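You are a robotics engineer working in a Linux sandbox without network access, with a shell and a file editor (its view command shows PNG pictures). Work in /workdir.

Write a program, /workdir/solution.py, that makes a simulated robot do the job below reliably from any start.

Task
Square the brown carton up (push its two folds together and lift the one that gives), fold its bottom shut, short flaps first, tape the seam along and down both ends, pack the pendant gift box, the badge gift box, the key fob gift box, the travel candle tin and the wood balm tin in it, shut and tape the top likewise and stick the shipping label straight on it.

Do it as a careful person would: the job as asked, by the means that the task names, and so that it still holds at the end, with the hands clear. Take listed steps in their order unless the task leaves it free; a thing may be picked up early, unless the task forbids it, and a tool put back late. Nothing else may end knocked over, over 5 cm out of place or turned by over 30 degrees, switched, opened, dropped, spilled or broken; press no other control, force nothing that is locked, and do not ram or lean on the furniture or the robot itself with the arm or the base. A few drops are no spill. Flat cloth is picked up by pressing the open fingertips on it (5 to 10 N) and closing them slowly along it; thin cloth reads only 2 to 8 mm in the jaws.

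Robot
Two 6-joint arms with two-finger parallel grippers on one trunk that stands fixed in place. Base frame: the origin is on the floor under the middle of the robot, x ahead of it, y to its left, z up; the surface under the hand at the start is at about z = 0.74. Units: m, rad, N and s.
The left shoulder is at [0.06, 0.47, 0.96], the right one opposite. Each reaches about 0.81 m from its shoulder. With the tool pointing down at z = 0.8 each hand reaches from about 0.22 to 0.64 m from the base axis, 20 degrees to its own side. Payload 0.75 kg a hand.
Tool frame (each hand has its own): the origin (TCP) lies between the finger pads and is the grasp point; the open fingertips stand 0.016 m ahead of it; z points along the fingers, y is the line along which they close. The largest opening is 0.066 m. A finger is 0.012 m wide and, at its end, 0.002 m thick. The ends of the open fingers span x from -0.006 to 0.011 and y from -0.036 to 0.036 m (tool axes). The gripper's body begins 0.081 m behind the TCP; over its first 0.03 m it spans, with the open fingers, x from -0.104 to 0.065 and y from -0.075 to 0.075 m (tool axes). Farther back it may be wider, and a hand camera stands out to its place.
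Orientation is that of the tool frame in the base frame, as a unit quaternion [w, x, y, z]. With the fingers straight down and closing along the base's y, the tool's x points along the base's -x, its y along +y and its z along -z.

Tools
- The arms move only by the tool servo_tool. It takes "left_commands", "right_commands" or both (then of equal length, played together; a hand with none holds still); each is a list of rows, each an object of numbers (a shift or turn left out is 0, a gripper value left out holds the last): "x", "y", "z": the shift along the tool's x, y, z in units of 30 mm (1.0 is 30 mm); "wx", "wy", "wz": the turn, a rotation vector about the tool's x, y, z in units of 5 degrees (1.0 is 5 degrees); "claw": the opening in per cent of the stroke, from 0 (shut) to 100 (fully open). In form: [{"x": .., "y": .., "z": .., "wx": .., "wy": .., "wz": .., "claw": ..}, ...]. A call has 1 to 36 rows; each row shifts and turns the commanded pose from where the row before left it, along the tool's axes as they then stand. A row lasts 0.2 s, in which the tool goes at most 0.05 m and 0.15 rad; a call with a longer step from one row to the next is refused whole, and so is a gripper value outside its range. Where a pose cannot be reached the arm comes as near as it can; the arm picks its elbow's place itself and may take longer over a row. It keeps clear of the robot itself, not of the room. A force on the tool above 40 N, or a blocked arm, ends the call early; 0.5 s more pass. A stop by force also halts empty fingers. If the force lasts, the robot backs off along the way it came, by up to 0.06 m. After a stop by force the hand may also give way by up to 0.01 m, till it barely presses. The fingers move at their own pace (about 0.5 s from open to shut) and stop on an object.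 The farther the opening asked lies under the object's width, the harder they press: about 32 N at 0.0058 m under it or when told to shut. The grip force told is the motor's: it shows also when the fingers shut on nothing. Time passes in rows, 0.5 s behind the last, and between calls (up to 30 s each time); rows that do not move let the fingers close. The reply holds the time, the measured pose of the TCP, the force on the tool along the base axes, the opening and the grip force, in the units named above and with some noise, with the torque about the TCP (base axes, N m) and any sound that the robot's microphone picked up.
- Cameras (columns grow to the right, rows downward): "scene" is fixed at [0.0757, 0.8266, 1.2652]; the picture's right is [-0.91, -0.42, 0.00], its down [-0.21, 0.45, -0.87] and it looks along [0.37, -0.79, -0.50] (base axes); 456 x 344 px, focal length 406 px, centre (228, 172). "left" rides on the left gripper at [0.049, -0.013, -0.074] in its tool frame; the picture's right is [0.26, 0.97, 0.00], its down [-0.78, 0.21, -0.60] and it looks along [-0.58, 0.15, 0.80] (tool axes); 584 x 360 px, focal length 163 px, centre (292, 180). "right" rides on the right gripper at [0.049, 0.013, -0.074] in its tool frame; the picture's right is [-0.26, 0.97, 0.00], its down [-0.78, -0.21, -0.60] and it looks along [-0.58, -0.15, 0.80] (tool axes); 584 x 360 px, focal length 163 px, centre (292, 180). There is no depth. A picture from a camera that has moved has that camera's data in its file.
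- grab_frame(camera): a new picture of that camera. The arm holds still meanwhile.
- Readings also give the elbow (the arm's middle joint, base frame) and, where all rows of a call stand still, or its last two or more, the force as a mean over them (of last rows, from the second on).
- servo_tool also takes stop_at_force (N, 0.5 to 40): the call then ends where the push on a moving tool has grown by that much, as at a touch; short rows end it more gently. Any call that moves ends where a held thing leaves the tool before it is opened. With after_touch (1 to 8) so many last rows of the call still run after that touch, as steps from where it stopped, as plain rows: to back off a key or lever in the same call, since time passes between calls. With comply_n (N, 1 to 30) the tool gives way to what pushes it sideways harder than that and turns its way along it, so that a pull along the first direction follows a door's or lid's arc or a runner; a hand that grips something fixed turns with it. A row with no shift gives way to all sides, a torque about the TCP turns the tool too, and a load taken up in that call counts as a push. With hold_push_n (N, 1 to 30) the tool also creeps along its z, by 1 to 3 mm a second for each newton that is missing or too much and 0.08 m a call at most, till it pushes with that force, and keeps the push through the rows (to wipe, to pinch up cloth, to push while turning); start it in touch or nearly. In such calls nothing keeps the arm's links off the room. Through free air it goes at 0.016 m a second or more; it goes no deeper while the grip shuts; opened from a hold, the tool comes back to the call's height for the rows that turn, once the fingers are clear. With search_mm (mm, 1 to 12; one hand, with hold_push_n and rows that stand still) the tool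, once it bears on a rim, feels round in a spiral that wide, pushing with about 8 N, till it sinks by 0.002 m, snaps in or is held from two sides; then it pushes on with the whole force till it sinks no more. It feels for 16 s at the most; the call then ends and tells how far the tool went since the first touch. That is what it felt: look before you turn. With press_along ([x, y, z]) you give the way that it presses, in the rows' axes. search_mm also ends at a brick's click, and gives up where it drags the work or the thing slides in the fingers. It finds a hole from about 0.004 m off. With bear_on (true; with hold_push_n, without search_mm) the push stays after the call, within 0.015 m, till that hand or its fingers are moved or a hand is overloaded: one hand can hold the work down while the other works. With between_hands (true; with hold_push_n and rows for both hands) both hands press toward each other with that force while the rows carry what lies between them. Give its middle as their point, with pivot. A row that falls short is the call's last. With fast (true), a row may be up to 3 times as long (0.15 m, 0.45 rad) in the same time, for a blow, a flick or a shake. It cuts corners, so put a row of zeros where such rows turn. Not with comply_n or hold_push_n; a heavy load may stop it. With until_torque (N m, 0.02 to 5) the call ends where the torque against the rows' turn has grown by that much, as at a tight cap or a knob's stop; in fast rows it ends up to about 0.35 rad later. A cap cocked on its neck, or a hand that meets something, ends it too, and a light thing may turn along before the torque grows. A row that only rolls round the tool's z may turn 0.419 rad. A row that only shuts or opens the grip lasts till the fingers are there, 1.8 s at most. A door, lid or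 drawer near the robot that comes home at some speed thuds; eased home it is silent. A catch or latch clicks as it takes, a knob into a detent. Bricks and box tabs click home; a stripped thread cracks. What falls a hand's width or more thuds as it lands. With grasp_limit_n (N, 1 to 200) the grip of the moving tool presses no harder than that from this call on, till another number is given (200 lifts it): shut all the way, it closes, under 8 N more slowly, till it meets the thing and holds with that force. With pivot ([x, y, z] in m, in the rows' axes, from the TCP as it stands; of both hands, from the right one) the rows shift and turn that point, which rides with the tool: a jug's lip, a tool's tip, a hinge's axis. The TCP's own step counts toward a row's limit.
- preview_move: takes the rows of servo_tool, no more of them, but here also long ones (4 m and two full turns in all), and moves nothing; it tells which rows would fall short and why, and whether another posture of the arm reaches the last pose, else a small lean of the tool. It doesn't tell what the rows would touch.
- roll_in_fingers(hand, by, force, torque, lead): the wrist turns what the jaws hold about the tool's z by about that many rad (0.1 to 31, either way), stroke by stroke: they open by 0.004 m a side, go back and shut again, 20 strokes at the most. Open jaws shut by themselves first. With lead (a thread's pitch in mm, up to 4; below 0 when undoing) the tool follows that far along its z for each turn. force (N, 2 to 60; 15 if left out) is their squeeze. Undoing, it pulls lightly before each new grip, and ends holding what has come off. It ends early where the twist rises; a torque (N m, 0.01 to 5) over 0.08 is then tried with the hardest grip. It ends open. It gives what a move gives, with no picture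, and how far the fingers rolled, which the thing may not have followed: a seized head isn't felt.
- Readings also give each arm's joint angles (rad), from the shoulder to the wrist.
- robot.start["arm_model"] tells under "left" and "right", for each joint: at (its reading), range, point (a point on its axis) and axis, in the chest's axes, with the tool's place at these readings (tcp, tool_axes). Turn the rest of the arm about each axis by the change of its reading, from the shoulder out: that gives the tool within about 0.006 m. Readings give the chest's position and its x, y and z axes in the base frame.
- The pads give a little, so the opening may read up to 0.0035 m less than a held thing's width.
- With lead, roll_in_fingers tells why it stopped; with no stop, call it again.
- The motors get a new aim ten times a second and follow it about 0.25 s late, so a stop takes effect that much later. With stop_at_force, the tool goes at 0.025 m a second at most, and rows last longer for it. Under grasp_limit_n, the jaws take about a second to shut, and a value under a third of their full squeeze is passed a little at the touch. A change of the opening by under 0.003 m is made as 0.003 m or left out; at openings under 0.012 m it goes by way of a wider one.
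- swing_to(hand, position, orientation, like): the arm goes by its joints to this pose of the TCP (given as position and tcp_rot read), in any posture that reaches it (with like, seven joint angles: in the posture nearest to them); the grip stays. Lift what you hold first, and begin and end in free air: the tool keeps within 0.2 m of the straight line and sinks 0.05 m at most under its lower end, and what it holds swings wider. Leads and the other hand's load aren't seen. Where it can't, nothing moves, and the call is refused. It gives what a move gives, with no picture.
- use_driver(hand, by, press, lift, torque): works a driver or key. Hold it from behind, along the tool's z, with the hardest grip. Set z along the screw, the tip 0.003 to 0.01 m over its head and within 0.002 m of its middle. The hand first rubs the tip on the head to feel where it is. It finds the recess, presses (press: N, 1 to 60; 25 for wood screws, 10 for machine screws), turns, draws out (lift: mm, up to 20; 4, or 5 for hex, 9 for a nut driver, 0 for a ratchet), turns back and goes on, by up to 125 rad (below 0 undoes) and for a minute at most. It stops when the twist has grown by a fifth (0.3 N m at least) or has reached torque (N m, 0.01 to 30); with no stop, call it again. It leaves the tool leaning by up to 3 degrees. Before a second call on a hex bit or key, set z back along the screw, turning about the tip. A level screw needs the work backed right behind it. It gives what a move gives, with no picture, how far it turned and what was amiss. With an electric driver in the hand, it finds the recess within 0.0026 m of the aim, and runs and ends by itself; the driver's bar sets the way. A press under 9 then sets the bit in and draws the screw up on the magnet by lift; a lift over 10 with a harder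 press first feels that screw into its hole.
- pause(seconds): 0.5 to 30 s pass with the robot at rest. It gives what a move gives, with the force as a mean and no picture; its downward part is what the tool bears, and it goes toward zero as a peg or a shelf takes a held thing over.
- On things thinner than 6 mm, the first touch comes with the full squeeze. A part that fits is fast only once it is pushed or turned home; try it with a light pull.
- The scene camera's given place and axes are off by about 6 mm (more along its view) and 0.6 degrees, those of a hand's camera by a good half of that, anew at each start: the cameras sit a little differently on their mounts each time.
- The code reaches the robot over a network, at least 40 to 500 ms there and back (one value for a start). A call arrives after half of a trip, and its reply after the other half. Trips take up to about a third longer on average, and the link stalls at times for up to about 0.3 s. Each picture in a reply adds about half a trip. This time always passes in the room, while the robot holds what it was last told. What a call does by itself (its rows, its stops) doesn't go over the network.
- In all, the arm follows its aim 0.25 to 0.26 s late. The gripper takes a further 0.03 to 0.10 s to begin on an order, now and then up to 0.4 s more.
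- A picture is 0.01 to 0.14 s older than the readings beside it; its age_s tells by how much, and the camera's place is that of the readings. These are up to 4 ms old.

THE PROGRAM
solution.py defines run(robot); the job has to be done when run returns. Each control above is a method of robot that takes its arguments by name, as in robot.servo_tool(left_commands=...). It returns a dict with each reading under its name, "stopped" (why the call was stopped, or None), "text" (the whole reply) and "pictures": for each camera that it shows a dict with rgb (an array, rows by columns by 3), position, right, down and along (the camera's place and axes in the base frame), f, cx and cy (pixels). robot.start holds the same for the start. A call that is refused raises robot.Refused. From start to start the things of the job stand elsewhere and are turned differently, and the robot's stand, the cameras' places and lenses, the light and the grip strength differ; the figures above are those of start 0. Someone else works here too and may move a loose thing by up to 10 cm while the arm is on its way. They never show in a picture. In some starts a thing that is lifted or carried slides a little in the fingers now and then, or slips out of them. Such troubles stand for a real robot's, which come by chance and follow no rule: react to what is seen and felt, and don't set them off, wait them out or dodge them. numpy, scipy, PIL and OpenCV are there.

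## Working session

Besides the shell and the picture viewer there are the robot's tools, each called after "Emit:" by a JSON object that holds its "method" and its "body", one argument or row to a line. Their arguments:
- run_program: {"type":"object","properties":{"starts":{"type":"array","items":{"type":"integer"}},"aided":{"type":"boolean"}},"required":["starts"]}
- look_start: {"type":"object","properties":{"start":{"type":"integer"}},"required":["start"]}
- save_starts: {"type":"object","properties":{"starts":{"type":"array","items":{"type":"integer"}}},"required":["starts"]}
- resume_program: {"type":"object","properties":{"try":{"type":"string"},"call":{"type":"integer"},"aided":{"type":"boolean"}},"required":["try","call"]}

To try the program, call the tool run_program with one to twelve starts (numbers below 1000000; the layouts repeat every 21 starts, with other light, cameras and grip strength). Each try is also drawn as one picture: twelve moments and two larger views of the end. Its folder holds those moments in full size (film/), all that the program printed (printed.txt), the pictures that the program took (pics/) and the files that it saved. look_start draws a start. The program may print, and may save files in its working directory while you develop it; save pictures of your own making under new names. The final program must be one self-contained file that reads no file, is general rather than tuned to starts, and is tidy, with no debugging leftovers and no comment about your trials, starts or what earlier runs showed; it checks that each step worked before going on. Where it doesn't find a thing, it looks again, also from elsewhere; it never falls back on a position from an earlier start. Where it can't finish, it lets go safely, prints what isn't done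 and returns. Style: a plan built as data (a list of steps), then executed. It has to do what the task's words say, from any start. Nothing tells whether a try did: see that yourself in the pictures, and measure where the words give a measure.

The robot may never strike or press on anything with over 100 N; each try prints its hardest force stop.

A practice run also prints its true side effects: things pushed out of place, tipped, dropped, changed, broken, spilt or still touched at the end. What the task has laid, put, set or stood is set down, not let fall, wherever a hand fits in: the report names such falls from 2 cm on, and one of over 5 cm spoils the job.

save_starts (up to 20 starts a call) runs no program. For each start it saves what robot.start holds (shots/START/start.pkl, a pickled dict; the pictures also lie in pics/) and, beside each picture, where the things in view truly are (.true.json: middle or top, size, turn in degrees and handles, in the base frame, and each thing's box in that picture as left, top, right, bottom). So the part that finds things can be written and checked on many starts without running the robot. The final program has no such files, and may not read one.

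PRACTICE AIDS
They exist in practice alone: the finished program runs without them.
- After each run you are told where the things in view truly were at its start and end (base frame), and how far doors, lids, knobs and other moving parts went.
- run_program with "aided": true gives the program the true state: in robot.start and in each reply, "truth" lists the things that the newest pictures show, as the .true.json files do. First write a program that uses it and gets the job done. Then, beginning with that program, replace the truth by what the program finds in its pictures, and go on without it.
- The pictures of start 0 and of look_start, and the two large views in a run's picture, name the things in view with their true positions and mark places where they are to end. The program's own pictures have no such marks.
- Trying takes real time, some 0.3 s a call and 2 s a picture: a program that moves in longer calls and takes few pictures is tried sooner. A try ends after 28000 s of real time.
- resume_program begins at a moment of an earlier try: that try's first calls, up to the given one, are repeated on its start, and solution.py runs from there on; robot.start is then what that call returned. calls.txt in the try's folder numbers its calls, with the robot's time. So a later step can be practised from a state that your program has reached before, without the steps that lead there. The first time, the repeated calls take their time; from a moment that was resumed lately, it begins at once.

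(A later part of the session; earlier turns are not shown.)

```bash
cd /workdir/w/src; cat 1_geometry.py 2_vision.py 3_things.py
```

```text
"""Set a flat carton up, pack five things in it, tape it shut and label it.

The job is the list PLAN at the end of this file. Lengths are in m, forces in N, poses are
4 x 4 matrices in the base frame, and angles are in degrees except for joint angles.
"""
from dataclasses import dataclass, field, replace

import cv2
import numpy as np
from numpy.linalg import inv, norm
from scipy.spatial.transform import Rotation

X, Y, Z = np.eye(3)
HANDS = ("left", "right")
SIDE = {"left": 1, "right": -1}
TABLE = 0.74


class Trouble(Exception):
    """A step did not come out as it should."""


class Blocked(Trouble):
    """A move was stopped on its way."""


# ---------------------------------------------------------------- geometry

def vec(*values):
    return np.array(values, float)


def unit(v):
    return v / norm(v)


def sin(angle):
    return np.sin(np.radians(angle))


def cos(angle):
    return np.cos(np.radians(angle))


def wrap(angle, period=360):
    return (angle + period / 2) % period - period / 2


def heading(v):
    return np.degrees(np.arctan2(v[1], v[0]))


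def shift(*p):
    T = np.eye(4)
    T[:3, 3] = p if len(p) == 3 else p[0]
    return T


def spin(w):
    """The turn by a rotation vector (rad)."""
    T = np.eye(4)
    T[:3, :3] = cv2.Rodrigues(np.asarray(w, float))[0]
    return T


def turn(axis, angle):
    return spin(axis * np.radians(angle))


def turn_about(point, axis, angle):
    return shift(point) @ turn(axis, angle) @ shift(-point)


def axes(x, y, z):
    T = np.eye(4)
    T[:3, :3] = np.column_stack([x, y, z])
    return T


def pointing(z, x):
    """Axes with this z, and with their x as near as can be to this x."""
    z = unit(z)
    x = unit(x - z * (x @ z))
    return axes(x, np.cross(z, x), z)


def place(T):
    return T[:3, 3].copy()


def attitude(T):
    return shift(-place(T)) @ T


def apply(T, points):
    return points @ T[:3, :3].T + T[:3, 3]


def along(T, v):
    return T[:3, :3] @ v


def rotvec(T):
    return Rotation.from_matrix(T[:3, :3]).as_rotvec()


def nudge(x):
    """The pose made of a shift and a rotation vector."""
    return shift(x[:3]) @ spin(x[3:6])


def slide(T, x):
    """T shifted on the table by x[0] and x[1] and turned by x[2] about its own middle."""
    return shift(x[0], x[1], 0) @ turn_about(place(T), Z, x[2]) @ T


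def blend(A, B, t):
    return shift((1 - t) * place(A) + t * place(B)) @ attitude(A) @ spin(t * rotvec(inv(A) @ B))


def apart(A, B):
    """Distance (m) and angle (rad) between two poses."""
    return norm(place(A) - place(B)), norm(rotvec(inv(A) @ B))


DOWN = axes(-X, Y, -Z)


# ---------------------------------------------------------------- kinematics

SHOULDER = {"left": vec(0.06, 0.47, 0.96), "right": vec(0.06, -0.47, 0.96)}
JOINT_SIGN = {"left": vec(-1, 1, 1, -1, 1, -1), "right": np.ones(6)}
JOINT_LOW = vec(-3.054, -1.815, 0.035, -3.054, -1.833, -3.054)
JOINT_HIGH = vec(3.054, 1.222, 3.107, 3.054, 2.199, 3.054)
UPPER_ARM, FOREARM, HAND = vec(0.06, 0, 0.3), 0.3, 0.2
FLANGE = axes(-Z, Y, X)


def chain(hand, q):
    """The tool's pose, and a point on each joint's axis with that axis."""
    T, points, lines = shift(SHOULDER[hand]), [], []
    links = (0 * X, UPPER_ARM, X * FOREARM, 0 * X, 0 * X, X * HAND)
    angles = q * JOINT_SIGN[hand] - vec(0, 0, np.pi / 2, 0, 0, 0)
    for axis, angle, link, sign in zip((Z, Y, Y, X, Y, X), angles, links, JOINT_SIGN[hand]):
        points.append(T[:3, 3])
        lines.append(along(T, axis) * sign)
        T = T @ spin(axis * angle) @ shift(link)
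    return T @ FLANGE, np.array(points), np.array(lines)


def forward(hand, q):
    return chain(hand, q)[0]


def inverse(hand, T, near):
    """The joint angles for a tool pose, with the wrist bent the same way as in `near`."""
    wrist = apply(T, -Z * HAND) - SHOULDER[hand]
    upper, lean = norm(UPPER_ARM), np.arctan2(UPPER_ARM[0], UPPER_ARM[2])
    bend = np.arccos(np.clip((wrist @ wrist - upper**2 - FOREARM**2) / (2 * upper * FOREARM), -1, 0.97))
    dip = np.arctan2(-wrist[2], norm(wrist[:2]))
    pitch = dip - np.arctan2(FOREARM * np.sin(bend), upper + FOREARM * np.cos(bend))
    yaw = np.arctan2(wrist[1], wrist[0])
    M = inv(spin(Z * yaw) @ spin(Y * (pitch + bend))) @ T @ inv(FLANGE)
    s = 1 if near[4] > 0 else -1
    return JOINT_SIGN[hand] * vec(
        yaw, pitch + np.pi / 2 - lean, bend + lean, np.arctan2(s * M[1, 0], -s * M[2, 0]),
        s * np.arccos(np.clip(M[0, 0], -1, 1)), np.arctan2(s * M[0, 1], s * M[0, 2]))


def torques(hand, q, point, force):
    """The joint torques that a force at a point of the tool frame makes."""
    T, points, lines = chain(hand, q)
    return np.cross(lines, apply(T, point) - points) @ force


# ---------------------------------------------------------------- vision

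def ramp(a, low, high):
    return np.clip((a - low) / (high - low), 0, 1)


def hue(middle, width, low, high):
    return lambda u, v, b: ramp(np.hypot(u, v), low, high) * ramp(-abs(wrap(heading((u, v)) - middle)), -width - 10, -width)


# How much a pixel looks like each material, from u = log(red / green), v = log(green / blue)
# and its brightness, all taken against the table's colour.
COLOURS = {
    "card": lambda u, v, b: ramp(0.62 * u + 0.78 * v, 0.09, 0.19) * ramp(v - 0.55 * u, -0.02, 0.04),
    "dark": lambda u, v, b: ramp(-b, -0.62, -0.3),
    "red": lambda u, v, b: ramp(u - abs(v), 0.15, 0.4),
    "orange": hue(58, 14, 0.3, 0.5),
    "yellow": hue(86, 10, 0.2, 0.7),
    "green": hue(130, 28, 0.08, 0.3),
    "teal": hue(190, 15, 0.15, 0.5),
    "purple": hue(290, 14, 0.2, 0.5),
    "pink": hue(328, 16, 0.12, 0.32),
}


class View:
    """A picture with its camera's pose (x right, y down, z along the view)."""

    def __init__(self, picture, white=None):
        self.rgb = picture["rgb"]
        self.height, self.width = self.rgb.shape[:2]
        self.told = shift(picture["position"]) @ axes(picture["right"], picture["down"], picture["along"])
        self.pose = self.told
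        self.focal = picture["f"]
        self.centre = vec(picture["cx"], picture["cy"]) - 0.5
        logs = np.log(cv2.GaussianBlur(self.rgb.astype(np.float32), (0, 0), 0.7) + 6)
        self.white = self.table_colour(logs) if white is None else white
        logs -= self.white
        self.u, self.v = logs[..., 0] - logs[..., 1], logs[..., 1] - logs[..., 2]
        self.bright = np.exp(logs.max(2))
        self.maps = {}

    def table_colour(self, logs):
        spots = self.on_plane(self.pixels(), TABLE)
        logs = logs[(abs(spots[..., 0] - 0.465) < 0.195) & (abs(spots[..., 1]) < 0.45)]
        logs = logs[logs.mean(1) > np.log(70)]
        logs = logs[logs.sum(1) >= np.percentile(logs.sum(1), 55)]
        hues = logs[:, :2] - logs[:, 1:]
        mode = np.median(hues, 0)
        for _ in range(5):
            near = norm(hues - mode, axis=1) < 0.05
            mode = hues[near].mean(0)
        return np.median(logs[near], 0)

    def pixels(self):
        return np.dstack(np.meshgrid(np.arange(self.width), np.arange(self.height))).astype(float)

    def on_plane(self, pixels, z):
        rays = np.concatenate([(pixels - self.centre) / self.focal, np.ones(pixels.shape[:-1] + (1,))], -1)
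        rays = rays @ self.pose[:3, :3].T
        return place(self.pose) + rays * ((z - self.pose[2, 3]) / np.minimum(rays[..., 2:], -1e-6))

    def local(self, points):
        return (points - self.pose[:3, 3]) @ self.pose[:3, :3]

    def pixel(self, local):
        return self.centre + self.focal * local[..., :2] / np.maximum(local[..., 2:], 1e-3)

    def colour(self, name):
        """A map from 0 to 1; not a number where the robot hides the view."""
        if name not in self.maps:
            likeness = COLOURS[name](self.u, self.v, self.bright)
            if name != "dark":
                likeness = np.where(self.bright < 0.385, np.nan, likeness)
            self.maps[name] = likeness.astype(np.float32)
        return self.maps[name]


def sample(image, pixels):
    pixels = np.clip(pixels, -9, 9999).astype(np.float32)
    return cv2.remap(image, pixels, None, cv2.INTER_LINEAR, borderMode=cv2.BORDER_CONSTANT, borderValue=np.nan)


CUBE_EDGES = [(i, i | bit) for i in range(8) for bit in (1, 2, 4) if not i & bit]


def block(xs, ys, zs):
    return np.array([[x, y, z] for x in xs for y in ys for z in zs], float)


def box(xs, ys, zs):
    return block(xs, ys, zs), CUBE_EDGES


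def prism(outline, zs):
    corners, n = np.array([(x, y, z) for z in zs for x, y in outline]), len(outline)
    rims = [(k + i, k + (i + 1) % n) for k in range(0, len(corners), n) for i in range(n)]
    return corners, rims + [(i, i + n) for i in range(len(corners) - n)]


def drum(x, y, radius, zs):
    return prism([(x + radius * cos(a), y + radius * sin(a)) for a in range(0, 360, 12)], zs)


class Shape:
    """Convex parts of one colour, with points spread along their edges."""

    def __init__(self, colour, parts, step=0.006):
        self.colour = colour
        self.corners = np.vstack([corners for corners, _ in parts])
        spots, first = [], 0
        for number, (corners, edges) in enumerate(parts):
            for i, j in edges:
                n = max(1, int(norm(corners[i] - corners[j]) / step))
                spots += [(first + i, first + j, number, (k + 0.5) / n) for k in range(n)]
            first += len(corners)
        spots = np.array(spots)
        self.i, self.j, self.part = spots[:, :3].astype(int).T
        self.t = spots[:, 3:]
        self.owner = np.concatenate([[n] * len(corners) for n, (corners, _) in enumerate(parts)])

    def points(self, corners, which=slice(None)):
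        return corners[self.i[which]] * (1 - self.t[which]) + corners[self.j[which]] * self.t[which]

    def draw(self, view, corners):
        mask, points = np.zeros((view.height, view.width), np.uint8), self.points(corners)
        for n in range(self.owner[-1] + 1):
            part = np.vstack([points[self.part == n], corners[self.owner == n]])
            part = part[part[:, 2] > 0.015]
            if len(part) > 2:
                cv2.fillConvexPoly(mask, cv2.convexHull(np.round(view.pixel(part) * 8).astype(np.int32)), 1, shift=3)
        return mask.astype(np.float32)


@dataclass
class Sighting:
    """A shape in a view; corners(x) gives its corners in the camera's frame for the unknowns x."""
    view: View
    shape: Shape
    corners: callable

    def match(self, x, reach):
        """Look for the colour's edge within `reach` pixels of each point of the outline."""
        view, shape, corners = self.view, self.shape, self.corners(x)
        points = shape.points(corners)
        pixels = view.pixel(points)
        run = view.pixel(points + (corners[shape.j] - corners[shape.i]) * 1e-3) - pixels
        normals = np.c_[run[:, 1], -run[:, 0]] / (norm(run, axis=1)[:, None] + 1e-12)
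        sides = sample(shape.draw(view, corners), np.stack([pixels + 1.6 * normals, pixels - 1.6 * normals], 1))
        which = np.where((points[:, 2] > 0.03) & (abs(sides[:, 0] - sides[:, 1]) > 0.6))[0]
        self.which, self.normals, self.edge, self.visible = which, normals[which], pixels[which], 0
        if not len(which):
            return
        normals = normals[which] * np.sign(sides[which, 1] - sides[which, 0])[:, None]
        steps = np.arange(-reach - 4, reach + 5)
        profile = sample(view.colour(shape.colour), pixels[which, None] + normals[:, None] * steps[:, None])
        windows = np.lib.stride_tricks.sliding_window_view(profile, 9, 1)
        drop = np.nan_to_num(windows @ vec(1, 1, 1, 1, 0, -1, -1, -1, -1) / 4, nan=-1)
        best, rows = (drop - 0.25 * abs(steps[4:-4]) / reach).argmax(1), np.arange(len(which))
        w, found = windows[rows, best], drop[rows, best] > 0.45
        fine = (w[:, 1:8].sum(1) - 3.5 * (w[:, 0] + w[:, 8])) / np.maximum(w[:, 0] - w[:, 8], 0.3)
        self.which, self.normals = which[found], normals[found]
        self.edge = (pixels[which] + normals * (best - reach + fine)[:, None])[found]
        self.visible = int((~np.isnan(windows[:, reach]).any(1)).sum())

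    def misses(self, x):
        pixels = self.view.pixel(self.shape.points(self.corners(x), self.which))
        return ((pixels - self.edge) * self.normals).sum(1)


@dataclass
class Fit:
    x: np.ndarray
    spread: np.ndarray
    hits: int
    share: float


def fit(sightings, spread, reaches=(24, 24, 16, 10, 6, 4, 4), x=None):
    """The unknowns that lay the outlines on the pictures' edges; each is 0 give or take its spread."""
    spread = np.asarray(spread, float)
    x = np.zeros(len(spread)) if x is None else x

    def misses(x):
        return np.concatenate([s.misses(x) for s in sightings])

    for reach in reaches:
        for s in sightings:
            s.match(x, reach)
        r, width = misses(x), max(reach / 4, 1.2)
        slopes = np.column_stack([(misses(x + 1e-3 * step) - r) / 1e-3 for step in np.diag(spread)])
        for _ in range(3):
            weighted = slopes.T / (2 * width * (1 + (r / width) ** 2)) ** 2
            normal = weighted @ slopes + np.eye(len(x))
            x = x - spread * np.linalg.solve(normal, weighted @ r + x / spread)
            r = misses(x)
    hits = int((abs(r) < 2).sum())
    return Fit(x, spread * np.sqrt(np.diag(inv(normal))), hits, hits / max(sum(s.visible for s in sightings), 1))


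def fit_world(views, shapes, pose, spread, **options):
    """As fit, for rigid shapes that have the pose(x) in the base frame."""
    return fit([Sighting(v, shape, lambda x, v=v, shape=shape: v.local(apply(pose(x), shape.corners)))
                for v in views for shape in shapes], spread, **options)


def spot(views, shapes, height, yaws):
    """A rough pose for shapes that lie on the table: where they cover the most of their colours."""
    cell = 0.005
    xs, ys = np.arange(0.15, 0.8, cell), np.arange(-0.6, 0.6, cell)
    scores = np.zeros((len(yaws), len(xs), len(ys)), np.float32)
    for shape in shapes:
        ground = np.dstack([*np.meshgrid(xs, ys, indexing="ij"), np.full(scores.shape[1:], TABLE + height + shape.corners[:, 2].mean())])
        votes = np.zeros(scores.shape[1:], np.float32)
        for view in views:
            local = view.local(ground)
            votes += np.nan_to_num(sample(view.colour(shape.colour), view.pixel(local)) - 0.25) * (local[..., 2] > 0.05)
        for score, yaw in zip(scores, yaws):
            corners, patch = apply(turn(Z, yaw), shape.corners)[:, 1::-1] / cell + 50, np.zeros((101, 101), np.float32)
            for n in range(shape.owner[-1] + 1):
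                cv2.fillConvexPoly(patch, cv2.convexHull(np.round(corners[shape.owner == n]).astype(np.int32)), 1)
            score += cv2.filter2D(votes, -1, patch / patch.sum(), borderType=cv2.BORDER_CONSTANT)
    k, i, j = np.unravel_index(scores.argmax(), scores.shape)
    return shift(xs[i], ys[j], TABLE + height) @ turn(Z, yaws[k])

# ---------------------------------------------------------------- the things

# The carton's frame lies in its middle: x along the seam, y across it, z from bottom to top.
LENGTH, WIDTH, HEIGHT, BOARD, FLAP = 0.22, 0.15, 0.101, 0.0035, 0.075
LYING = axes(Y, Z, X)


@dataclass
class Carton:
    pose: np.ndarray
    squared: float = 2
    flaps: dict = field(default_factory=dict)

    def boards(self):
        """Corners of the walls and flaps; flaps maps (end, wall) to the angle it is folded in by."""
        rise = WIDTH * vec(-cos(self.squared), sin(self.squared), 0)
        ring = [vec(-LENGTH / 2, -WIDTH / 2, 0), vec(LENGTH / 2, -WIDTH / 2, 0)]
        ring += [ring[1] + rise, ring[0] + rise]
        boards = []
        for wall in range(4):
            a, b = ring[wall], ring[(wall + 1) % 4]
            half, short = norm(b - a) / 2, wall % 2
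            T = self.pose @ shift((a + b) / 2) @ turn(Z, heading(b - a))
            thick = (-BOARD / 2, BOARD / 2) if short else (-BOARD + 0.0005, 0.0005)
            hinge, inset = (0.0475, 0.004) if short else (0.051, 0.0035)
            boards.append(apply(T, block((-half, half), thick, (-HEIGHT / 2, HEIGHT / 2))))
            for end in (-1, 1):
                F = T @ shift(0, sum(thick) / 2, end * hinge) @ turn(X, -end * self.flaps.get((end, wall), 0))
                boards.append(apply(F, block((inset - half, half - inset), (-BOARD / 2, BOARD / 2), (0, end * FLAP))))
        return boards

    def corners(self):
        return np.vstack(self.boards())

    def deck(self):
        """Level axes in the carton's middle, with y along the seam and to the robot's left."""
        return shift(apply(self.pose, -X * WIDTH / 2 * cos(self.squared))) @ turn(Z, heading(self.pose[:3, 0]) - 90)

    def upper_end(self):
        return 1 if self.pose[2, 2] > 0 else -1


CARTON = Shape("card", [(board, CUBE_EDGES) for board in Carton(np.eye(4)).boards()])
FLAT_MIDDLE = shift(-WIDTH / 2, -WIDTH / 2 - 0.003, 0)
FLAT = Shape("card", [(board, CUBE_EDGES) for board in Carton(LYING @ inv(FLAT_MIDDLE)).boards()])
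FLAT_YAWS = range(-75, 76, 3)


def flat_carton(on_table):
    """The flat carton with the middle of its outline at this pose."""
    return Carton(on_table @ LYING @ inv(FLAT_MIDDLE))


@dataclass
class Thing:
    """Something that lies on the table; its frame is `height` above it."""
    name: str
    shapes: list
    height: float
    yaws: range

    def match(self, views, pose, spread=(0.02, 0.02, 10)):
        result = fit_world(views, self.shapes, lambda x: slide(pose, x), spread, reaches=(12, 12, 8, 6, 4, 4))
        return result.share * (result.hits >= 12), slide(pose, result.x)

    def find(self, views, expected=None):
        """The thing's pose, or None if it is not in sight."""
        share, pose = (0, None) if expected is None else self.match(views, expected)
        if share < 0.7:
            rough = spot(views, self.shapes, self.height, self.yaws)
            share, pose = max([(share, pose)] + [self.match(views, slide(rough, (0, 0, yaw))) for yaw in (0, 25, -25)],
                              key=lambda pair: pair[0])
        return pose if share > 0.5 else None


def gift_box(name, colour, *size):
    parts = [box(*[(-side / 2, side / 2) for side in size])]
    return Thing(name, [Shape(colour, parts, 0.004)], size[2] / 2, range(-90, 90, 10))


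def tin(name, colour, radius, height):
    """A tin is known by the coloured disc on its lid."""
    return Thing(name, [Shape(colour, [drum(0, 0, radius - 0.0027, (height / 2,))], 0.004)], height / 2, range(1))


PENDANT = gift_box("pendant gift box", "teal", 0.06, 0.045, 0.026)
BADGE = gift_box("badge gift box", "yellow", 0.052, 0.052, 0.032)
KEY_FOB = gift_box("key fob gift box", "purple", 0.075, 0.046, 0.022)
CANDLE = tin("travel candle tin", "pink", 0.025, 0.038)
BALM = tin("wood balm tin", "green", 0.0225, 0.024)

# The tape gun's frame lies in the middle of its handle: x toward the roller, y toward the roll.
HANDLE = prism([(a * y, a * z) for a in (1, -1) for y, z in ((0.01, -0.012), (0.01, 0.012), (0.006, 0.016), (-0.006, 0.016))],
               (-0.058, 0.07))
GUN = Thing("red tape gun", [Shape("red", [(np.roll(HANDLE[0], 1, 1), HANDLE[1]), drum(0.129, 0.026, 0.0365, (0.0245,))]),
                             Shape("orange", [drum(0.129, 0.026, 0.053, (-0.024, 0.024))])], 0.029, range(-180, 180, 6))
ROLLER, ROLLER_RADIUS = vec(0.2335, -0.032, 0), 0.013
GUN_WEIGHT, GUN_BALANCE = 4.5, vec(0.115, 0.015, 0)


def fingertip(side):
    tip = block((-0.002, 0.0083), side * vec(0.0334, 0.0337), (0.0158,))
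    root = block((-0.0073, 0.0143), side * vec(0.0336, 0.047), (-0.014,))
    return np.vstack([tip, root]), [(0, 1), (0, 2), (1, 3), (2, 3), (0, 4), (1, 5), (2, 6), (3, 7)]


OPEN_FINGERS = Shape("dark", [fingertip(1), fingertip(-1)], step=0.002)
```

```bash
cd /workdir/w/src; cat 4_calibration.py 5_motion.py
```

```text
# ---------------------------------------------------------------- calibration

@dataclass
class Calibration:
    """What the joint readings and the cameras' told poses are off by."""
    offset: dict = field(default_factory=lambda: {hand: np.zeros(6) for hand in HANDS})
    mount: dict = field(default_factory=lambda: {name: np.eye(4) for name in HANDS + ("scene",)})

    SPREAD = 2 * ([0.03, 0.01, 0.01, 0.07, 0.03, 0.07] + [0.004] * 3 + [0.005] * 3) + [0.008] * 3 + [0.01] * 3

    @classmethod
    def of(cls, x):
        return cls({"left": x[:6], "right": x[12:18]},
                   {"left": nudge(x[6:12]), "right": nudge(x[18:24]), "scene": nudge(x[24:30])})

    def tool(self, view):
        return forward(view.camera, view.joints + self.offset[view.camera])

    def in_tool(self, view):
        return view.in_tool @ self.mount[view.camera]

    def pose(self, view):
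        if view.camera == "scene":
            return view.told @ self.mount["scene"]
        return self.tool(view) @ self.in_tool(view)


def calibrate(views):
    """Fit the arms' and cameras' errors to pictures of the flat carton and the open fingers."""
    rough, cache = spot(views, [FLAT], 0, FLAT_YAWS), {}

    def state(x):
        if x.tobytes() not in cache:
            cache.clear()
            cache[x.tobytes()] = Calibration.of(x), apply(slide(rough, x[30:]), FLAT.corners)
        return cache[x.tobytes()]

    def carton_in(view):
        return Sighting(view, FLAT, lambda x: apply(inv(state(x)[0].pose(view)), state(x)[1]))

    def fingers_in(view):
        return Sighting(view, OPEN_FINGERS, lambda x: apply(inv(state(x)[0].in_tool(view)), OPEN_FINGERS.corners))

    sightings = [carton_in(v) for v in views] + [fingers_in(v) for v in views if v.camera != "scene"]
    result = fit(sightings, Calibration.SPREAD + [0.03, 0.03, 6], reaches=(40, 40, 30, 20, 12, 8, 5, 4, 4))
    if result.share < 0.75:
        raise Trouble("the pictures of the flat carton do not agree")
    return Calibration.of(result.x), flat_carton(slide(rough, result.x[30:]))


# ---------------------------------------------------------------- motion

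STIFFNESS = vec(75, 250, 220, 75, 150, 13)            # N m / rad
FRICTION = vec(1.8, 13.0, 8.0, 4.0, 4.0, 3.8) / 1000  # rad that a joint trails its command
SAG = vec(0, 0.045, 0.016, 0.113, 0.13, 0)            # rad / m of the hand's lever
TIP = vec(0.003, 0, 0.016)
FINGER = 0.033


@dataclass
class Goal:
    """A true pose of the tool, and the force that it is to push with at a point of the tool."""
    pose: np.ndarray
    push: np.ndarray = field(default_factory=lambda: np.zeros(3))
    at: np.ndarray = field(default_factory=TIP.copy)

    def moved(self, T):
        return replace(self, pose=T @ self.pose, push=along(T, self.push))

    def toward(self, other, t):
        pose = blend(self.pose @ shift(other.at), other.pose @ shift(other.at), t) @ shift(-other.at)
        return Goal(pose, (1 - t) * self.push + t * other.push, other.at)


def tip(point, way, push=0 * Z, at=TIP):
    """The goal that brings the fingertips (or the tool's point `at`) to a point."""
    return Goal(shift(point) @ attitude(way) @ shift(-at), np.array(push, float), at)


class Arm:
    """Turns true joint angles into commands that allow for offsets, friction, sag and loads."""

    def __init__(self, hand, read):
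        self.hand = hand
        self.offset = np.zeros(6)
        self.weight, self.weight_at = 0, np.zeros(3)
        self.anchor(read, forward(hand, read))
        self.adrift = True

    def anchor(self, read, sent):
        self.q = self.strained = read + self.offset
        self.goal = Goal(forward(self.hand, self.q))
        self.sent = sent
        self.slack, self.trim = np.zeros(6), np.zeros(6)

    def solve(self, pose, near=None):
        q = inverse(self.hand, pose, self.q if near is None else near)
        read = q - self.offset
        if apart(forward(self.hand, q), pose)[0] > 0.004 or (read < JOINT_LOW).any() or (read > JOINT_HIGH).any():
            raise Trouble(f"the {self.hand} arm cannot reach {place(pose).round(2)}")
        return q

    def command(self, q, goal):
        load = torques(self.hand, q, goal.at, goal.push) + torques(self.hand, q, self.weight_at, Z * self.weight)
        strained = q + self.trim + load / STIFFNESS
        self.slack = np.clip(self.slack + (strained - self.strained) / 0.0015, -1, 1)
        self.q, self.goal, self.strained = q, goal, strained
        lift = SAG * torques(self.hand, q, -Z * 0.12, Z)
        return forward(self.hand, strained - self.offset + self.slack * FRICTION + lift)

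    def row(self, pose):
        step, self.sent = inv(self.sent) @ pose, pose
        values = np.r_[place(step) / 0.03, np.degrees(rotvec(step)) / 5]
        return dict(zip(("x", "y", "z", "wx", "wy", "wz"), values.tolist()))


class Rig:
    """The robot's arms, cameras and microphone."""

    def __init__(self, robot):
        self.robot, self.reading, self.sounds = robot, robot.start, []
        self.calibration = Calibration()
        self.arms = {hand: Arm(hand, self.read(hand)) for hand in HANDS}
        self.whites = {name: View(picture).white for name, picture in robot.start["pictures"].items()}

    def call(self, tool, **arguments):
        reply = getattr(self.robot, tool)(**arguments)
        self.sounds += [line for line in reply["text"].splitlines() if line.startswith("heard")]
        if "left_position" in reply:
            self.reading = reply
        return reply

    def read(self, hand):
        return np.delete(self.reading[hand + "_joint angles"], 2)

    def joints(self, hand):
        return self.read(hand) + self.arms[hand].offset

    def tool(self, hand):
        return forward(hand, self.joints(hand))

    def goal(self, hand):
        return self.arms[hand].goal

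    def gap(self, hand):
        return self.reading[hand + "_finger_gap"]

    def adopt(self, calibration):
        self.calibration = calibration
        for hand, arm in self.arms.items():
            change, arm.offset = calibration.offset[hand] - arm.offset, calibration.offset[hand]
            arm.q, arm.strained = arm.q + change, arm.strained + change
            arm.goal = Goal(forward(hand, arm.q))

    def look(self, camera):
        view = View(self.call("grab_frame", camera=camera)["pictures"][camera], self.whites[camera])
        view.camera = camera
        if camera in HANDS:
            view.joints = self.read(camera)
            view.in_tool = inv(forward(camera, view.joints)) @ view.told
        view.pose = self.calibration.pose(view)
        return view

    def play(self, tracks, claw=None, **options):
        """Play, for each hand, a list of (joint angles, goal); the lists are equally long."""
        poses = {hand: [self.arms[hand].command(*step) for step in track] for hand, track in tracks.items()}
        rows = {hand: [] for hand in tracks}
        for step in zip(*poses.values()):
            ends = {hand: (self.arms[hand].sent, pose) for hand, pose in zip(poses, step)}
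            parts = int(max(max(np.divide(apart(*pair), (0.045, 0.14))) for pair in ends.values())) + 1
            for hand, pair in ends.items():
                rows[hand] += [self.arms[hand].row(blend(*pair, (k + 1) / parts)) for k in range(parts)]
        for hand in rows:
            opening = claw.get(hand) if isinstance(claw, dict) else claw
            if opening is not None:
                rows[hand][0]["claw"] = float(opening)
        for first in range(0, max(map(len, rows.values())), 36):
            commands = {hand + "_commands": rows[hand][first:first + 36] for hand in rows}
            why = self.call("servo_tool", **commands, **options)["stopped"]
            if why:
                for hand in rows:
                    self.arms[hand].anchor(self.read(hand), forward(hand, self.read(hand)))
                    self.arms[hand].adrift = True
                raise Blocked(why)

    def move(self, *stages, step=0.02, swivel=0.08, **options):
        """Go in straight lines through stages, each of them a goal for one hand or both."""
        tracks = {hand: [(self.arms[hand].q, self.goal(hand))] for hand in stages[0]}
        for stage in stages:
            n = int(max(max(np.divide(apart(tracks[h][-1][1].pose, stage[h].pose), (step, swivel))) for h in tracks)) + 1
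            for hand, track in tracks.items():
                q, start = track[-1]
                for k in range(n):
                    goal = start.toward(stage[hand], (k + 1) / n)
                    track.append((self.arms[hand].solve(goal.pose, q), goal))
        self.play({hand: track[1:] for hand, track in tracks.items()}, **options)

    def travel(self, *stages, step=0.035, swivel=0.12, **options):
        """Go through free air by the joints; a stage gives each hand a goal or joint angles."""
        tracks = {hand: [self.arms[hand].q] for hand in stages[0]}
        for stage in stages:
            ends, n = {}, 1
            for hand, track in tracks.items():
                end = stage[hand]
                ends[hand] = self.arms[hand].solve(end.pose, track[-1]) if isinstance(end, Goal) else np.array(end)
                poses = [forward(hand, q) for q in np.linspace(track[-1], ends[hand], 11)]
                n = max(n, 1 + int(10 * max(max(np.divide(apart(*p), (step, swivel))) for p in zip(poses, poses[1:]))))
            for hand, track in tracks.items():
                track += list(np.linspace(track[-1], ends[hand], n + 1)[1:])
        for hand in tracks:
            self.arms[hand].trim = np.zeros(6)
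        self.play({h: [(q, Goal(forward(h, q))) for q in track[1:]] for h, track in tracks.items()}, **options)

    def swing(self, hand, q):
        """A joint move by the robot itself: it can flip the wrist, and it sets the command anew."""
        arm = self.arms[hand]
        sent = forward(hand, q - arm.offset)
        why = self.call("swing_to", hand=hand, position=place(sent).tolist(),
                        orientation=np.roll(Rotation.from_matrix(sent[:3, :3]).as_quat(), 1).tolist(),
                        like=np.insert(q - arm.offset, 2, 0).tolist())["stopped"]
        arm.anchor(self.read(hand), forward(hand, self.read(hand)) if why else sent)
        arm.adrift = bool(why)
        if why:
            raise Blocked(why)

    def hold(self, *hands, **options):
        self.play({hand: [(self.arms[hand].q, self.goal(hand))] for hand in hands}, **options)

    def grip(self, hand, opening, limit=200):
        self.hold(hand, claw=opening, grasp_limit_n=limit)

    def miss(self, hand):
        """How far the point that the goal is about lies from where it should."""
        goal = self.goal(hand)
        return apply(self.tool(hand), goal.at) - apply(goal.pose, goal.at)

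    def settle(self, *hands, within=0.0012):
        """Take out what friction has left, in free air."""
        for _ in range(3):
            astray = [hand for hand in hands if norm(self.miss(hand)) > within]
            if not astray:
                return
            for hand in astray:
                self.arms[hand].trim += 0.7 * (self.arms[hand].q - self.joints(hand))
            self.hold(*astray)

    def nudge(self, step=0.02, claw=None, **shifts):
        """Shift hands from their goals, and end their push."""
        self.move({h: Goal(shift(d) @ self.goal(h).pose) for h, d in shifts.items()}, step=step, claw=claw)
```

```bash
cd /workdir/w/src; cat 6_setup.py 7_carton.py 8_taping.py 9_plan.py; cat /tmp/e.py
```

```text
# ---------------------------------------------------------------- setting the carton up

REST = (0.18, -0.26, 2.05, 0.0, 1.35, 0.18)
SURVEY = [(0.64, 0.0, 2.15, 0.9, 0.55, -0.2), (0.99, 0.45, 1.38, -0.3, 1.1, -2.0), (0.4, 0.5, 1.44, 0.75, 1.45, -0.4),
          (0.46, 0.6, 1.3, 0.84, 1.16, 1.65), (1.15, 0.5, 1.26, -0.37, 1.12, 1.2), (0.9, 0.45, 1.45, 0.05, 0.6, 1.2)]
FLAT_PLACE = shift(0.405, 0.03, TABLE)


class Job:
    """What is known about the work so far."""

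    def __init__(self, robot):
        self.rig = Rig(robot)
        self.carton = None
        self.places = {}
        self.gun_in_tool = None


def both(goal_of):
    return {hand: goal_of(SIDE[hand]) for hand in HANDS}


def leaning(side, tilt):
    """The tool pointing down, with its wrist leant out to this side."""
    return turn(X, -side * tilt) @ DOWN


def tilted(way, azimuth, tilt):
    """The attitude nearest to `way` whose wrist is leant from upright toward this azimuth."""
    z = -vec(sin(tilt) * cos(azimuth), sin(tilt) * sin(azimuth), cos(tilt))
    axis = np.cross(way[:3, 2], z)
    return spin(axis / max(norm(axis), 1e-9) * np.arctan2(norm(axis), way[:3, 2] @ z)) @ attitude(way)


def homeward(hand, pose, tilt):
    return tilted(pose, heading(SHOULDER[hand] - place(pose)), tilt)


def survey(job):
    rig = job.rig
    for hand in reversed(HANDS):
        rig.swing(hand, vec(*REST))
    for attempt in range(3):
        views = [rig.look("scene")]
        for hand in HANDS:
            for q in SURVEY:
                rig.travel({hand: q}, claw=100)
                views.append(rig.look(hand))
            rig.travel({hand: REST})
        try:
            calibration, job.carton = calibrate(views)
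            return rig.adopt(calibration)
        except Trouble:
            if attempt == 2:
                raise


def watch(job, y=None):
    """Bring both hands to where their cameras see the carton from above and from both sides."""
    y = place(job.carton.pose)[1] if y is None else y
    job.rig.travel(both(lambda s: tip(vec(0.35, 0.6 * y + s * 0.21, 1.03), leaning(s, 20))))


def match_carton(views, carton, spread, squared=0):
    def guess(x):
        return replace(carton, pose=slide(carton.pose, x), squared=carton.squared + x[3])

    result = fit([Sighting(v, CARTON, lambda x, v=v: v.local(guess(x).corners())) for v in views], spread + (squared + 1e-6,))
    print('      match', result.x * vec(1e3, 1e3, 1, 1), result.spread * vec(1e3, 1e3, 1, 1), result.hits, '%.2f' % result.share)
    return result.share * (result.hits > 60), guess(result.x)


def track(job, cameras=HANDS + ("scene",), guesses=None, squared=0):
    """Bring the carton's place on the table, and if asked its walls' angle, up to date."""
    views, guesses = [job.rig.look(camera) for camera in cameras], guesses or [job.carton]
    best = (0, None)
    for x, y in ((0, 0), (0, 0.05), (0, -0.05), (0.05, 0), (-0.05, 0), (0, 0.1), (0, -0.1), (0.1, 0), (-0.1, 0)):
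        for guess in guesses:
            found = match_carton(views, replace(guess, pose=shift(x, y, 0) @ guess.pose), (0.03, 0.03, 8), squared)
            best = max(best, found, key=lambda pair: pair[0])
            if best[0] > 0.9:
                break
        if best[0] > 0.75:
            job.carton = best[1]
            return
    raise Trouble("the carton does not look as it should")


def approach(job, hand, thing, above):
    """Bring the hand to above(pose) of a thing that may have been moved; returns its pose."""
    rig, pose = job.rig, job.places.get(thing.name)
    lookouts = [REST] + SURVEY
    for _ in range(len(lookouts) + 3):
        if pose is not None:
            rig.travel({hand: above(pose)}, claw=100)
            found = thing.find([rig.look(hand)], pose)
            if found is not None and apart(found, pose)[0] < 0.012:
                job.places[thing.name] = found
                return found
            pose = found
        if pose is None and lookouts:
            rig.travel({hand: lookouts.pop(0)}, claw=100)
            pose = thing.find([rig.look(hand), rig.look("scene")])
    raise Trouble(f"the {thing.name} is not to be found")


def refind_flat(job):
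    views = [job.rig.look(camera) for camera in HANDS + ("scene",)]
    for pose in (job.carton.pose @ FLAT_MIDDLE @ inv(LYING), spot(views, [FLAT], 0, FLAT_YAWS)):
        result = fit_world(views, [FLAT], lambda x: slide(pose, x), (0.03, 0.03, 8))
        if result.share > 0.75 and result.hits > 100:
            job.carton = flat_carton(slide(pose, result.x))
            return
    raise Trouble("the flat carton is lost from sight")


def straighten(job):
    """Drag the flat carton under two fingertips to the middle of the free room."""
    rig, wanted = job.rig, flat_carton(FLAT_PLACE).pose

    def fingers(pose, height, force=0):
        on_table = pose @ FLAT_MIDDLE @ inv(LYING)
        return both(lambda s: tip(vec(0, s * 0.11, height), leaning(s, 20), -Z * force).moved(on_table))

    for _ in range(4):
        rig.travel(both(lambda s: tip(vec(0.38, 0.03 + s * 0.15, 0.93), leaning(s, 20))), claw=0)
        refind_flat(job)
        pose = job.carton.pose
        distance, angle = apart(pose, wanted)
        if distance < 0.012 and angle < 0.05:
            return
        rig.move(fingers(pose, 0.03))
        rig.move(fingers(pose, 0.009), fingers(pose, 0.009, 5), step=0.008)
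        rig.move(*[fingers(blend(pose, wanted, t), 0.009, 5) for t in np.linspace(0.2, 1, 5)], step=0.01, swivel=0.04)
        rig.move(fingers(wanted, 0.009), fingers(wanted, 0.05), step=0.015)
        job.carton = replace(job.carton, pose=wanted)
    raise Trouble("the flat carton does not follow the fingers")


PAD = vec(TIP[0], -FINGER, TIP[2])
# The walls' angle, the squeeze, the left and the right tool's tilt, how far the carton has been
# taken to the right, how far it is tipped up on the left, and how hard the left hand presses down.
SQUARING = [(2, 6, 32, 20, 0, 0, 8), (4, 10, 32, 20, 0, 0, 8), (7, 18, 32, 20, 0, 0, 8), (12, 14, 32, 20, 0, 0, 8),
            (20, 10, 32, 20, 0, 0, 8), (30, 6, 32, 20, 0, 0, 8), (40, 4, 32, 20, 0, 0, 6), (50, 3, 32, 22, 0, 0, 3),
            (56, 3, 32, 24, 0, 0, 0), (60, 3, 32, 25, 0, 2, 0), (64, 3, 32, 26, 0.05, 2, 0), (68, 3, 36, 28, 0.11, 2, 0),
            (80, 3, 44, 35, 0.11, 4, 0), (92, 3, 50, 42, 0.11, 10, 0), (105, 3, 56, 48, 0.11, 16, 0),
            (120, 3, 62, 54, 0.11, 21, 0), (137, 4, 68, 58, 0.11, 25, 0)]
EASING = [(120, 3, 62, 54, 0.11, 21, 0), (105, 2, 56, 48, 0.11, 14, 0), (95, 1, 48, 42, 0.11, 6, 0),
          (88, 0, 44, 38, 0.11, 1, 0)]


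def square_up(job):
    """The left fingertips stop the left fold; a right finger pushes the right fold and lifts it.

    The walls are pushed well past square, since they spring back, and are let return gently.
    """
    rig, start = job.rig, job.carton
    fold = start.pose @ shift(-LENGTH / 2, -WIDTH / 2 - 0.003, 0) @ inv(LYING)

    def hands(angle, squeeze, left_tilt, right_tilt, drift, tipped, press, play=0, lift=0):
        T = shift(0, -drift, lift) @ turn(X, tipped)
        left = apply(T, vec(0, LENGTH + 0.001 + play, 0))
        right = apply(T, vec(0, -WIDTH * cos(angle) - play, WIDTH * sin(angle) - 0.001))
        inward = unit(left - right)
        return {"left": tip(left, leaning(1, left_tilt), -squeeze * inward - Z * press).moved(fold),
                "right": tip(right, leaning(-1, right_tilt), squeeze * inward, PAD).moved(fold)}

    rig.travel(hands(2, 0, 32, 20, 0, 0, 0, 0.012, 0.1), claw={"left": 0, "right": 100})
    rig.move(hands(2, 0, 32, 20, 0, 0, 0, 0.012, 0.012))
    rig.settle(*HANDS)
    rig.move(hands(2, 0, 32, 20, 0, 0, 0, 0.006), hands(2, 0, 32, 20, 0, 0, 4), step=0.004)
    for part in (SQUARING[:12], SQUARING[12:], EASING[:2], EASING[2:]):
        rig.move(*[hands(*stage) for stage in part], step=0.007, swivel=0.05)
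    rig.nudge(right=vec(0, -0.006, 0.015), step=0.003)
    rig.nudge(left=vec(0, 0.015, 0), right=vec(0, -0.02, 0.02), step=0.008)
    rig.nudge(left=vec(0, 0.03, 0.13), right=vec(0, -0.02, 0.05))
    pose = shift(along(fold, -0.11 * Y)) @ start.pose
    watch(job, place(pose)[1])
    track(job, guesses=[Carton(pose, angle) for angle in (86, 70, 50)], squared=8)


# ---------------------------------------------------------------- turning and folding

STANDING = TABLE + 0.051 + FLAP
SEATED = TABLE + 0.051 + BOARD / 2
SHORT_RIM, LONG_RIM = 0.0475, 0.051


def level(x, y, z, yaw=0):
    return shift(x, y, z) @ turn(Z, yaw)


def roll(job, first, last, grip, end):
    """Take the carton between both hands by its end walls, roll it and set it down at `end`.

    The hands roll from `first` to `last`: at 0 their cameras face the robot, at 90 upward.
    Their fingertips are apart across the carton's width, which keeps it square, and nearly
    at right angles to the walls, where they hold best.
    """
    rig, start = job.rig, job.carton.deck()

    def hands(frame, t, play=0, squeeze=0):
        angle = first + t * (last - first)
        tilt = 9 * sin(angle)
        return both(lambda s: tip(vec(grip, s * ((LENGTH + BOARD) / 2 + play), 0.02),
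                                  pointing(vec(sin(tilt), -s * cos(tilt), 0), -X), -s * squeeze * Y)
                    .moved(frame @ turn(Y, angle)))

    def aloft(frame):
        return shift(0, 0, 0.905 - frame[2, 3]) @ frame

    rig.travel(hands(shift(0.11 * Z) @ start, 0, 0.035), claw=100)
    rig.move(hands(shift(0.03 * Z) @ start, 0, 0.018), hands(start, 0, 0.014))
    rig.settle(*HANDS)
    rig.move(hands(start, 0), hands(start, 0, 0, 10), step=0.004)
    rig.move(*[hands(blend(aloft(start), aloft(end), t), t, 0, 10) for t in np.linspace(0, 1, 13)], step=0.015)
    rig.move(hands(shift(0.012 * Z) @ end, 1, 0, 10), step=0.012)
    rig.move(hands(shift(-0.002 * Z) @ end, 1, 0, 10), step=0.004)
    rig.move(*[hands(end, 1, 0, squeeze) for squeeze in (8, 6, 4, 2, 0)], hands(end, 1, 0.014), step=0.002)
    rig.move(hands(shift(0.02 * Z) @ end, 1, 0.025), hands(shift(0.11 * Z) @ end, 1, 0.045))
    job.carton = replace(job.carton, pose=end @ turn(Y, last - first) @ inv(start) @ job.carton.pose, squared=88)
    watch(job)
    track(job, squared=4)


def fold_short_flaps(job, to):
    """Push both short flaps in and crease them in the jaws, so that they stay in.

    While the hands hold the end walls they take the carton to `to`.
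    """
    rig, deck = job.rig, job.carton.deck()
    up = job.carton.upper_end()

    def pushing(angle, radius, tilt, gap=0.003):
        inward, height = radius * sin(angle) - gap * cos(angle), radius * cos(angle) + gap * sin(angle)
        return both(lambda s: tip(vec(0, s * (LENGTH / 2 - inward), SHORT_RIM + height), leaning(s, tilt)).moved(deck))

    def astride(inward, height, tilt, frame=deck):
        return both(lambda s: tip(vec(0, s * (LENGTH / 2 - inward), SHORT_RIM + height), leaning(s, tilt)).moved(frame))

    rig.travel(pushing(-20, 0.1, 45), claw=0)
    rig.move(pushing(-15, 0.06, 55))
    rig.move(*[pushing(a, 0.055, 55 - 0.3 * a) for a in range(0, 91, 10)],
             *[pushing(a, 0.05, 28 - (a - 90) / 4) for a in range(100, 131, 10)], step=0.012)
    rig.move(*[pushing(a, 0.05, 22) for a in range(120, 50, -15)], astride(0.016, 0.045, 8))
    rig.move(astride(0.016, 0.03, 8), claw=85)
    rig.move(astride(0.016, -0.042, 8), step=0.01)
    rig.move(astride(0.008, -0.042, 5), claw=40)
    rig.move(astride(0.004, -0.042, 2), claw=10)
    rig.move(astride(0.005, -0.042, 6), claw=22)
    rig.move(*[astride(0.005, -0.042 + 0.012 * sin(180 * t) ** 0.5, 6, blend(deck, to, t)) for t in np.linspace(0.05, 0.95, 10)],
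             astride(0.005, -0.042, 6, to), step=0.015)
    rig.move(astride(0.016, -0.035, 10, to), claw=85)
    rig.move(astride(0.016, 0.03, 22, to), step=0.015)
    rig.move({hand: tip(apply(rig.goal(hand).pose, TIP) + Z * 0.075, homeward(hand, rig.goal(hand).pose, 40)) for hand in HANDS})
    job.carton = replace(job.carton, pose=to @ inv(deck) @ job.carton.pose, flaps={**job.carton.flaps, (up, 1): 98, (up, 3): 98})
    watch(job)
    track(job, squared=3)


def fold_long_flaps(job):
    """Push both long flaps in at once; they spring back half way."""
    rig, deck = job.rig, job.carton.deck()
    ways = {1: tilted(DOWN, 52, 50), -1: tilted(DOWN, 210, 42)}

    def pushing(angle, radius, force=0, gap=0.004):
        inward, height = radius * sin(angle) - gap * cos(angle), radius * cos(angle) + gap * sin(angle)
        return both(lambda s: tip(vec(s * (WIDTH / 2 + 0.001 - inward), 0, LONG_RIM + height), ways[s],
                                  -force * vec(s * cos(angle), 0, sin(angle))).moved(deck))

    rig.travel(pushing(-14, 0.1), claw=0)
    rig.move(pushing(-10, 0.064))
    rig.settle(*HANDS)
    rig.move(*[pushing(angle, radius, force) for angle, radius, force in (
        (-2, 0.064, 0), (5, 0.064, 4), (15, 0.064, 7), (25, 0.064, 7), (35, 0.063, 6))], step=0.008)
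    rig.move(*[pushing(angle, radius, force) for angle, radius, force in (
        (50, 0.062, 5), (65, 0.06, 4), (80, 0.058, 4), (90, 0.056, 5), (90, 0.056, 10))], step=0.008)
    rig.move(pushing(80, 0.058), pushing(60, 0.062), pushing(40, 0.07), pushing(25, 0.1), step=0.012)
    up = job.carton.upper_end()
    job.carton.flaps.update({(up, 0): 49, (up, 2): 49})
    watch(job)
    track(job, squared=2)


# ---------------------------------------------------------------- taping

GRIP = shift(0.05, 0, -0.005) @ axes(X, -Y, -Z) @ turn(Y, 35)
GUN_HULL = np.vstack([drum(*ROLLER[:2], ROLLER_RADIUS, (-0.029, 0.025))[0], drum(0.129, 0.026, 0.053, (-0.024, 0.024))[0],
                      block((0.06, 0.2), (-0.02, 0.03), (-0.029,))])
TOP, END = LONG_RIM + BOARD / 2, (LENGTH + BOARD) / 2


def gun_goal(job, gun, push=0 * Z):
    """The right hand's goal that puts the gun at this pose."""
    return Goal(gun @ inv(job.gun_in_tool), np.array(push, float), apply(job.gun_in_tool, ROLLER))


def reared(lying, t, lift=0):
    """The gun on its way from lying flat (t = 0) to standing on its roller (t = 1)."""
    gun = lying @ shift(ROLLER) @ turn(Z, -20 * t) @ turn(Y, 45 * t) @ turn(X, 55 * t * t) @ shift(-ROLLER)
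    return shift(0, 0, TABLE + lift - apply(gun, GUN_HULL)[:, 2].min()) @ gun


def see_gun(job, cameras=("right",)):
    """Bring the gun's pose in the hand up to date."""
    rig = job.rig
    views = [rig.look(camera) for camera in cameras]
    tool, known = rig.tool("right"), job.gun_in_tool

    def held(x):
        return nudge(x) @ known

    result = fit_world(views, GUN.shapes, lambda x: tool @ held(x), (0.003, 0.001, 0.003, 0.02, 0.1, 0.02), reaches=(24, 16, 10, 6, 4, 4))
    print('      gun', result.x[:3] * 1e3, np.degrees(result.x[3:]), '+-', np.degrees(result.spread[3:]), result.hits, '%.2f' % result.share)
    if result.share < 0.5:
        raise Trouble("the tape gun is not in the hand as it should be")
    job.gun_in_tool = held(result.x)


def take_gun(job):
    """Grip the handle and rear the gun up on its roller, since it would twist out if lifted flat."""
    rig, arm = job.rig, job.rig.arms["right"]
    lying = approach(job, "right", GUN, lambda pose: Goal(shift(0.09 * Z) @ pose @ GRIP))
    job.gun_in_tool = inv(GRIP)
    rig.move({"right": Goal(shift(0.03 * Z) @ lying @ GRIP)}, claw=62)
    rig.settle("right")
    rig.move({"right": Goal(lying @ GRIP)}, step=0.01)
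    rig.settle("right")
    rig.grip("right", 0)
    if not 0.015 < rig.gap("right") < 0.026:
        raise Trouble("the hand has missed the tape gun")
    job.gun_in_tool = inv(rig.tool("right")) @ lying; gun(job, 'right'); see_gun(job); gun(job)
    arm.weight, arm.weight_at = GUN_WEIGHT / 2, apply(job.gun_in_tool, GUN_BALANCE)
    rig.move(*[{"right": gun_goal(job, reared(lying, t, 0.002 * t))} for t in np.linspace(0.1, 1, 10)], swivel=0.05)
    arm.weight = GUN_WEIGHT
    rig.move({"right": gun_goal(job, reared(lying, 1, 0.05))})
    see_gun(job); gun(job)


def rolling(job, along_seam, height, lean, facing=90, force=0, drag=0):
    """The goal with the roller on a point of the seam whose surface faces this way.

    `facing` is 0 on the first end wall, 90 on top and 180 on the last; `lean` tips the handle ahead.
    """
    deck = job.carton.deck()
    normal, ahead = vec(0, -cos(facing), sin(facing)), vec(0, sin(facing), cos(facing))
    roller = vec(0, along_seam, height) + normal * ROLLER_RADIUS
    gun = deck @ shift(roller) @ turn(X, -lean) @ axes(-Z, -Y, -X) @ shift(-ROLLER)
    return {"right": gun_goal(job, gun, along(deck, drag * ahead - force * normal))}


def hold_seam(job):
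    """Press both long flaps down, one with each finger of the left hand."""
    rig, deck = job.rig, job.carton.deck()

    def holding(height, force=0):
        way = pointing(vec(0, -sin(36), -cos(36)), Y)
        return {"left": tip(vec(0, 0.07, TOP + height), way, -Z * force).moved(deck)}

    rig.travel(holding(0.1), claw=90)
    rig.move(holding(0.06))
    rig.settle("left")
    rig.move(holding(0.04, 4), holding(0.002, 12), holding(0.002, 22), step=0.008)
    up = job.carton.upper_end()
    job.carton.flaps.update({(up, 0): 90, (up, 2): 90})


def hold_flap(job):
    """Move the left hand out of the gun's way, to press on the far flap alone."""
    rig, deck = job.rig, job.carton.deck()

    def holding(height, force=0):
        way = pointing(tilted(DOWN, 50, 48)[:3, 2], -X)
        return {"left": tip(vec(0.058, 0.02, TOP + height), way, -Z * force).moved(deck)}

    rig.nudge(left=along(deck, vec(0, 0, 0.001)))
    rig.nudge(left=along(deck, vec(0.01, 0.03, 0.05)))
    rig.travel(holding(0.05), claw=0)
    rig.move(holding(0.002), holding(0.002, 18), step=0.012)

# ---------------------------------------------------------------- the plan

PLAN = [
    ("look round and calibrate the arms", survey, ()),
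    ("lay the flat carton straight", straighten, ()),
    ("square the carton up", square_up, ()),
    ("stand it bottom up", roll, (0, 90, -0.03, level(0.39, 0, STANDING))),
    ("fold the bottom's short flaps", fold_short_flaps, (level(0.42, -0.07, STANDING, 45),)),
    ("fold the bottom's long flaps", fold_long_flaps, ()),
]


def run(robot):
    job = Job(robot)
    for number, (name, action, arguments) in enumerate(PLAN):
        try:
            action(job, *arguments)
        except (Trouble, robot.Refused) as why:
            print(f"Stopped at '{name}': {why}")
            print("Not done:", "; ".join(step[0] for step in PLAN[number:]))
            return
    print("The carton is packed, taped and labelled.")
def extra(job):
    rig=job.rig
    hold_seam(job);st(job);truth(job,'scene')
    take_gun(job)
    rig.move(rolling(job,-.17,TOP-.03,0),step=.025);see_gun(job);gun(job,'scene')
    rig.look('left')
    rig.move(rolling(job,-END-.025,TOP-.047,-50,0));see_gun(job);gun(job,'scene');rig.look('left')
    checkpoint(job,'wall')
```

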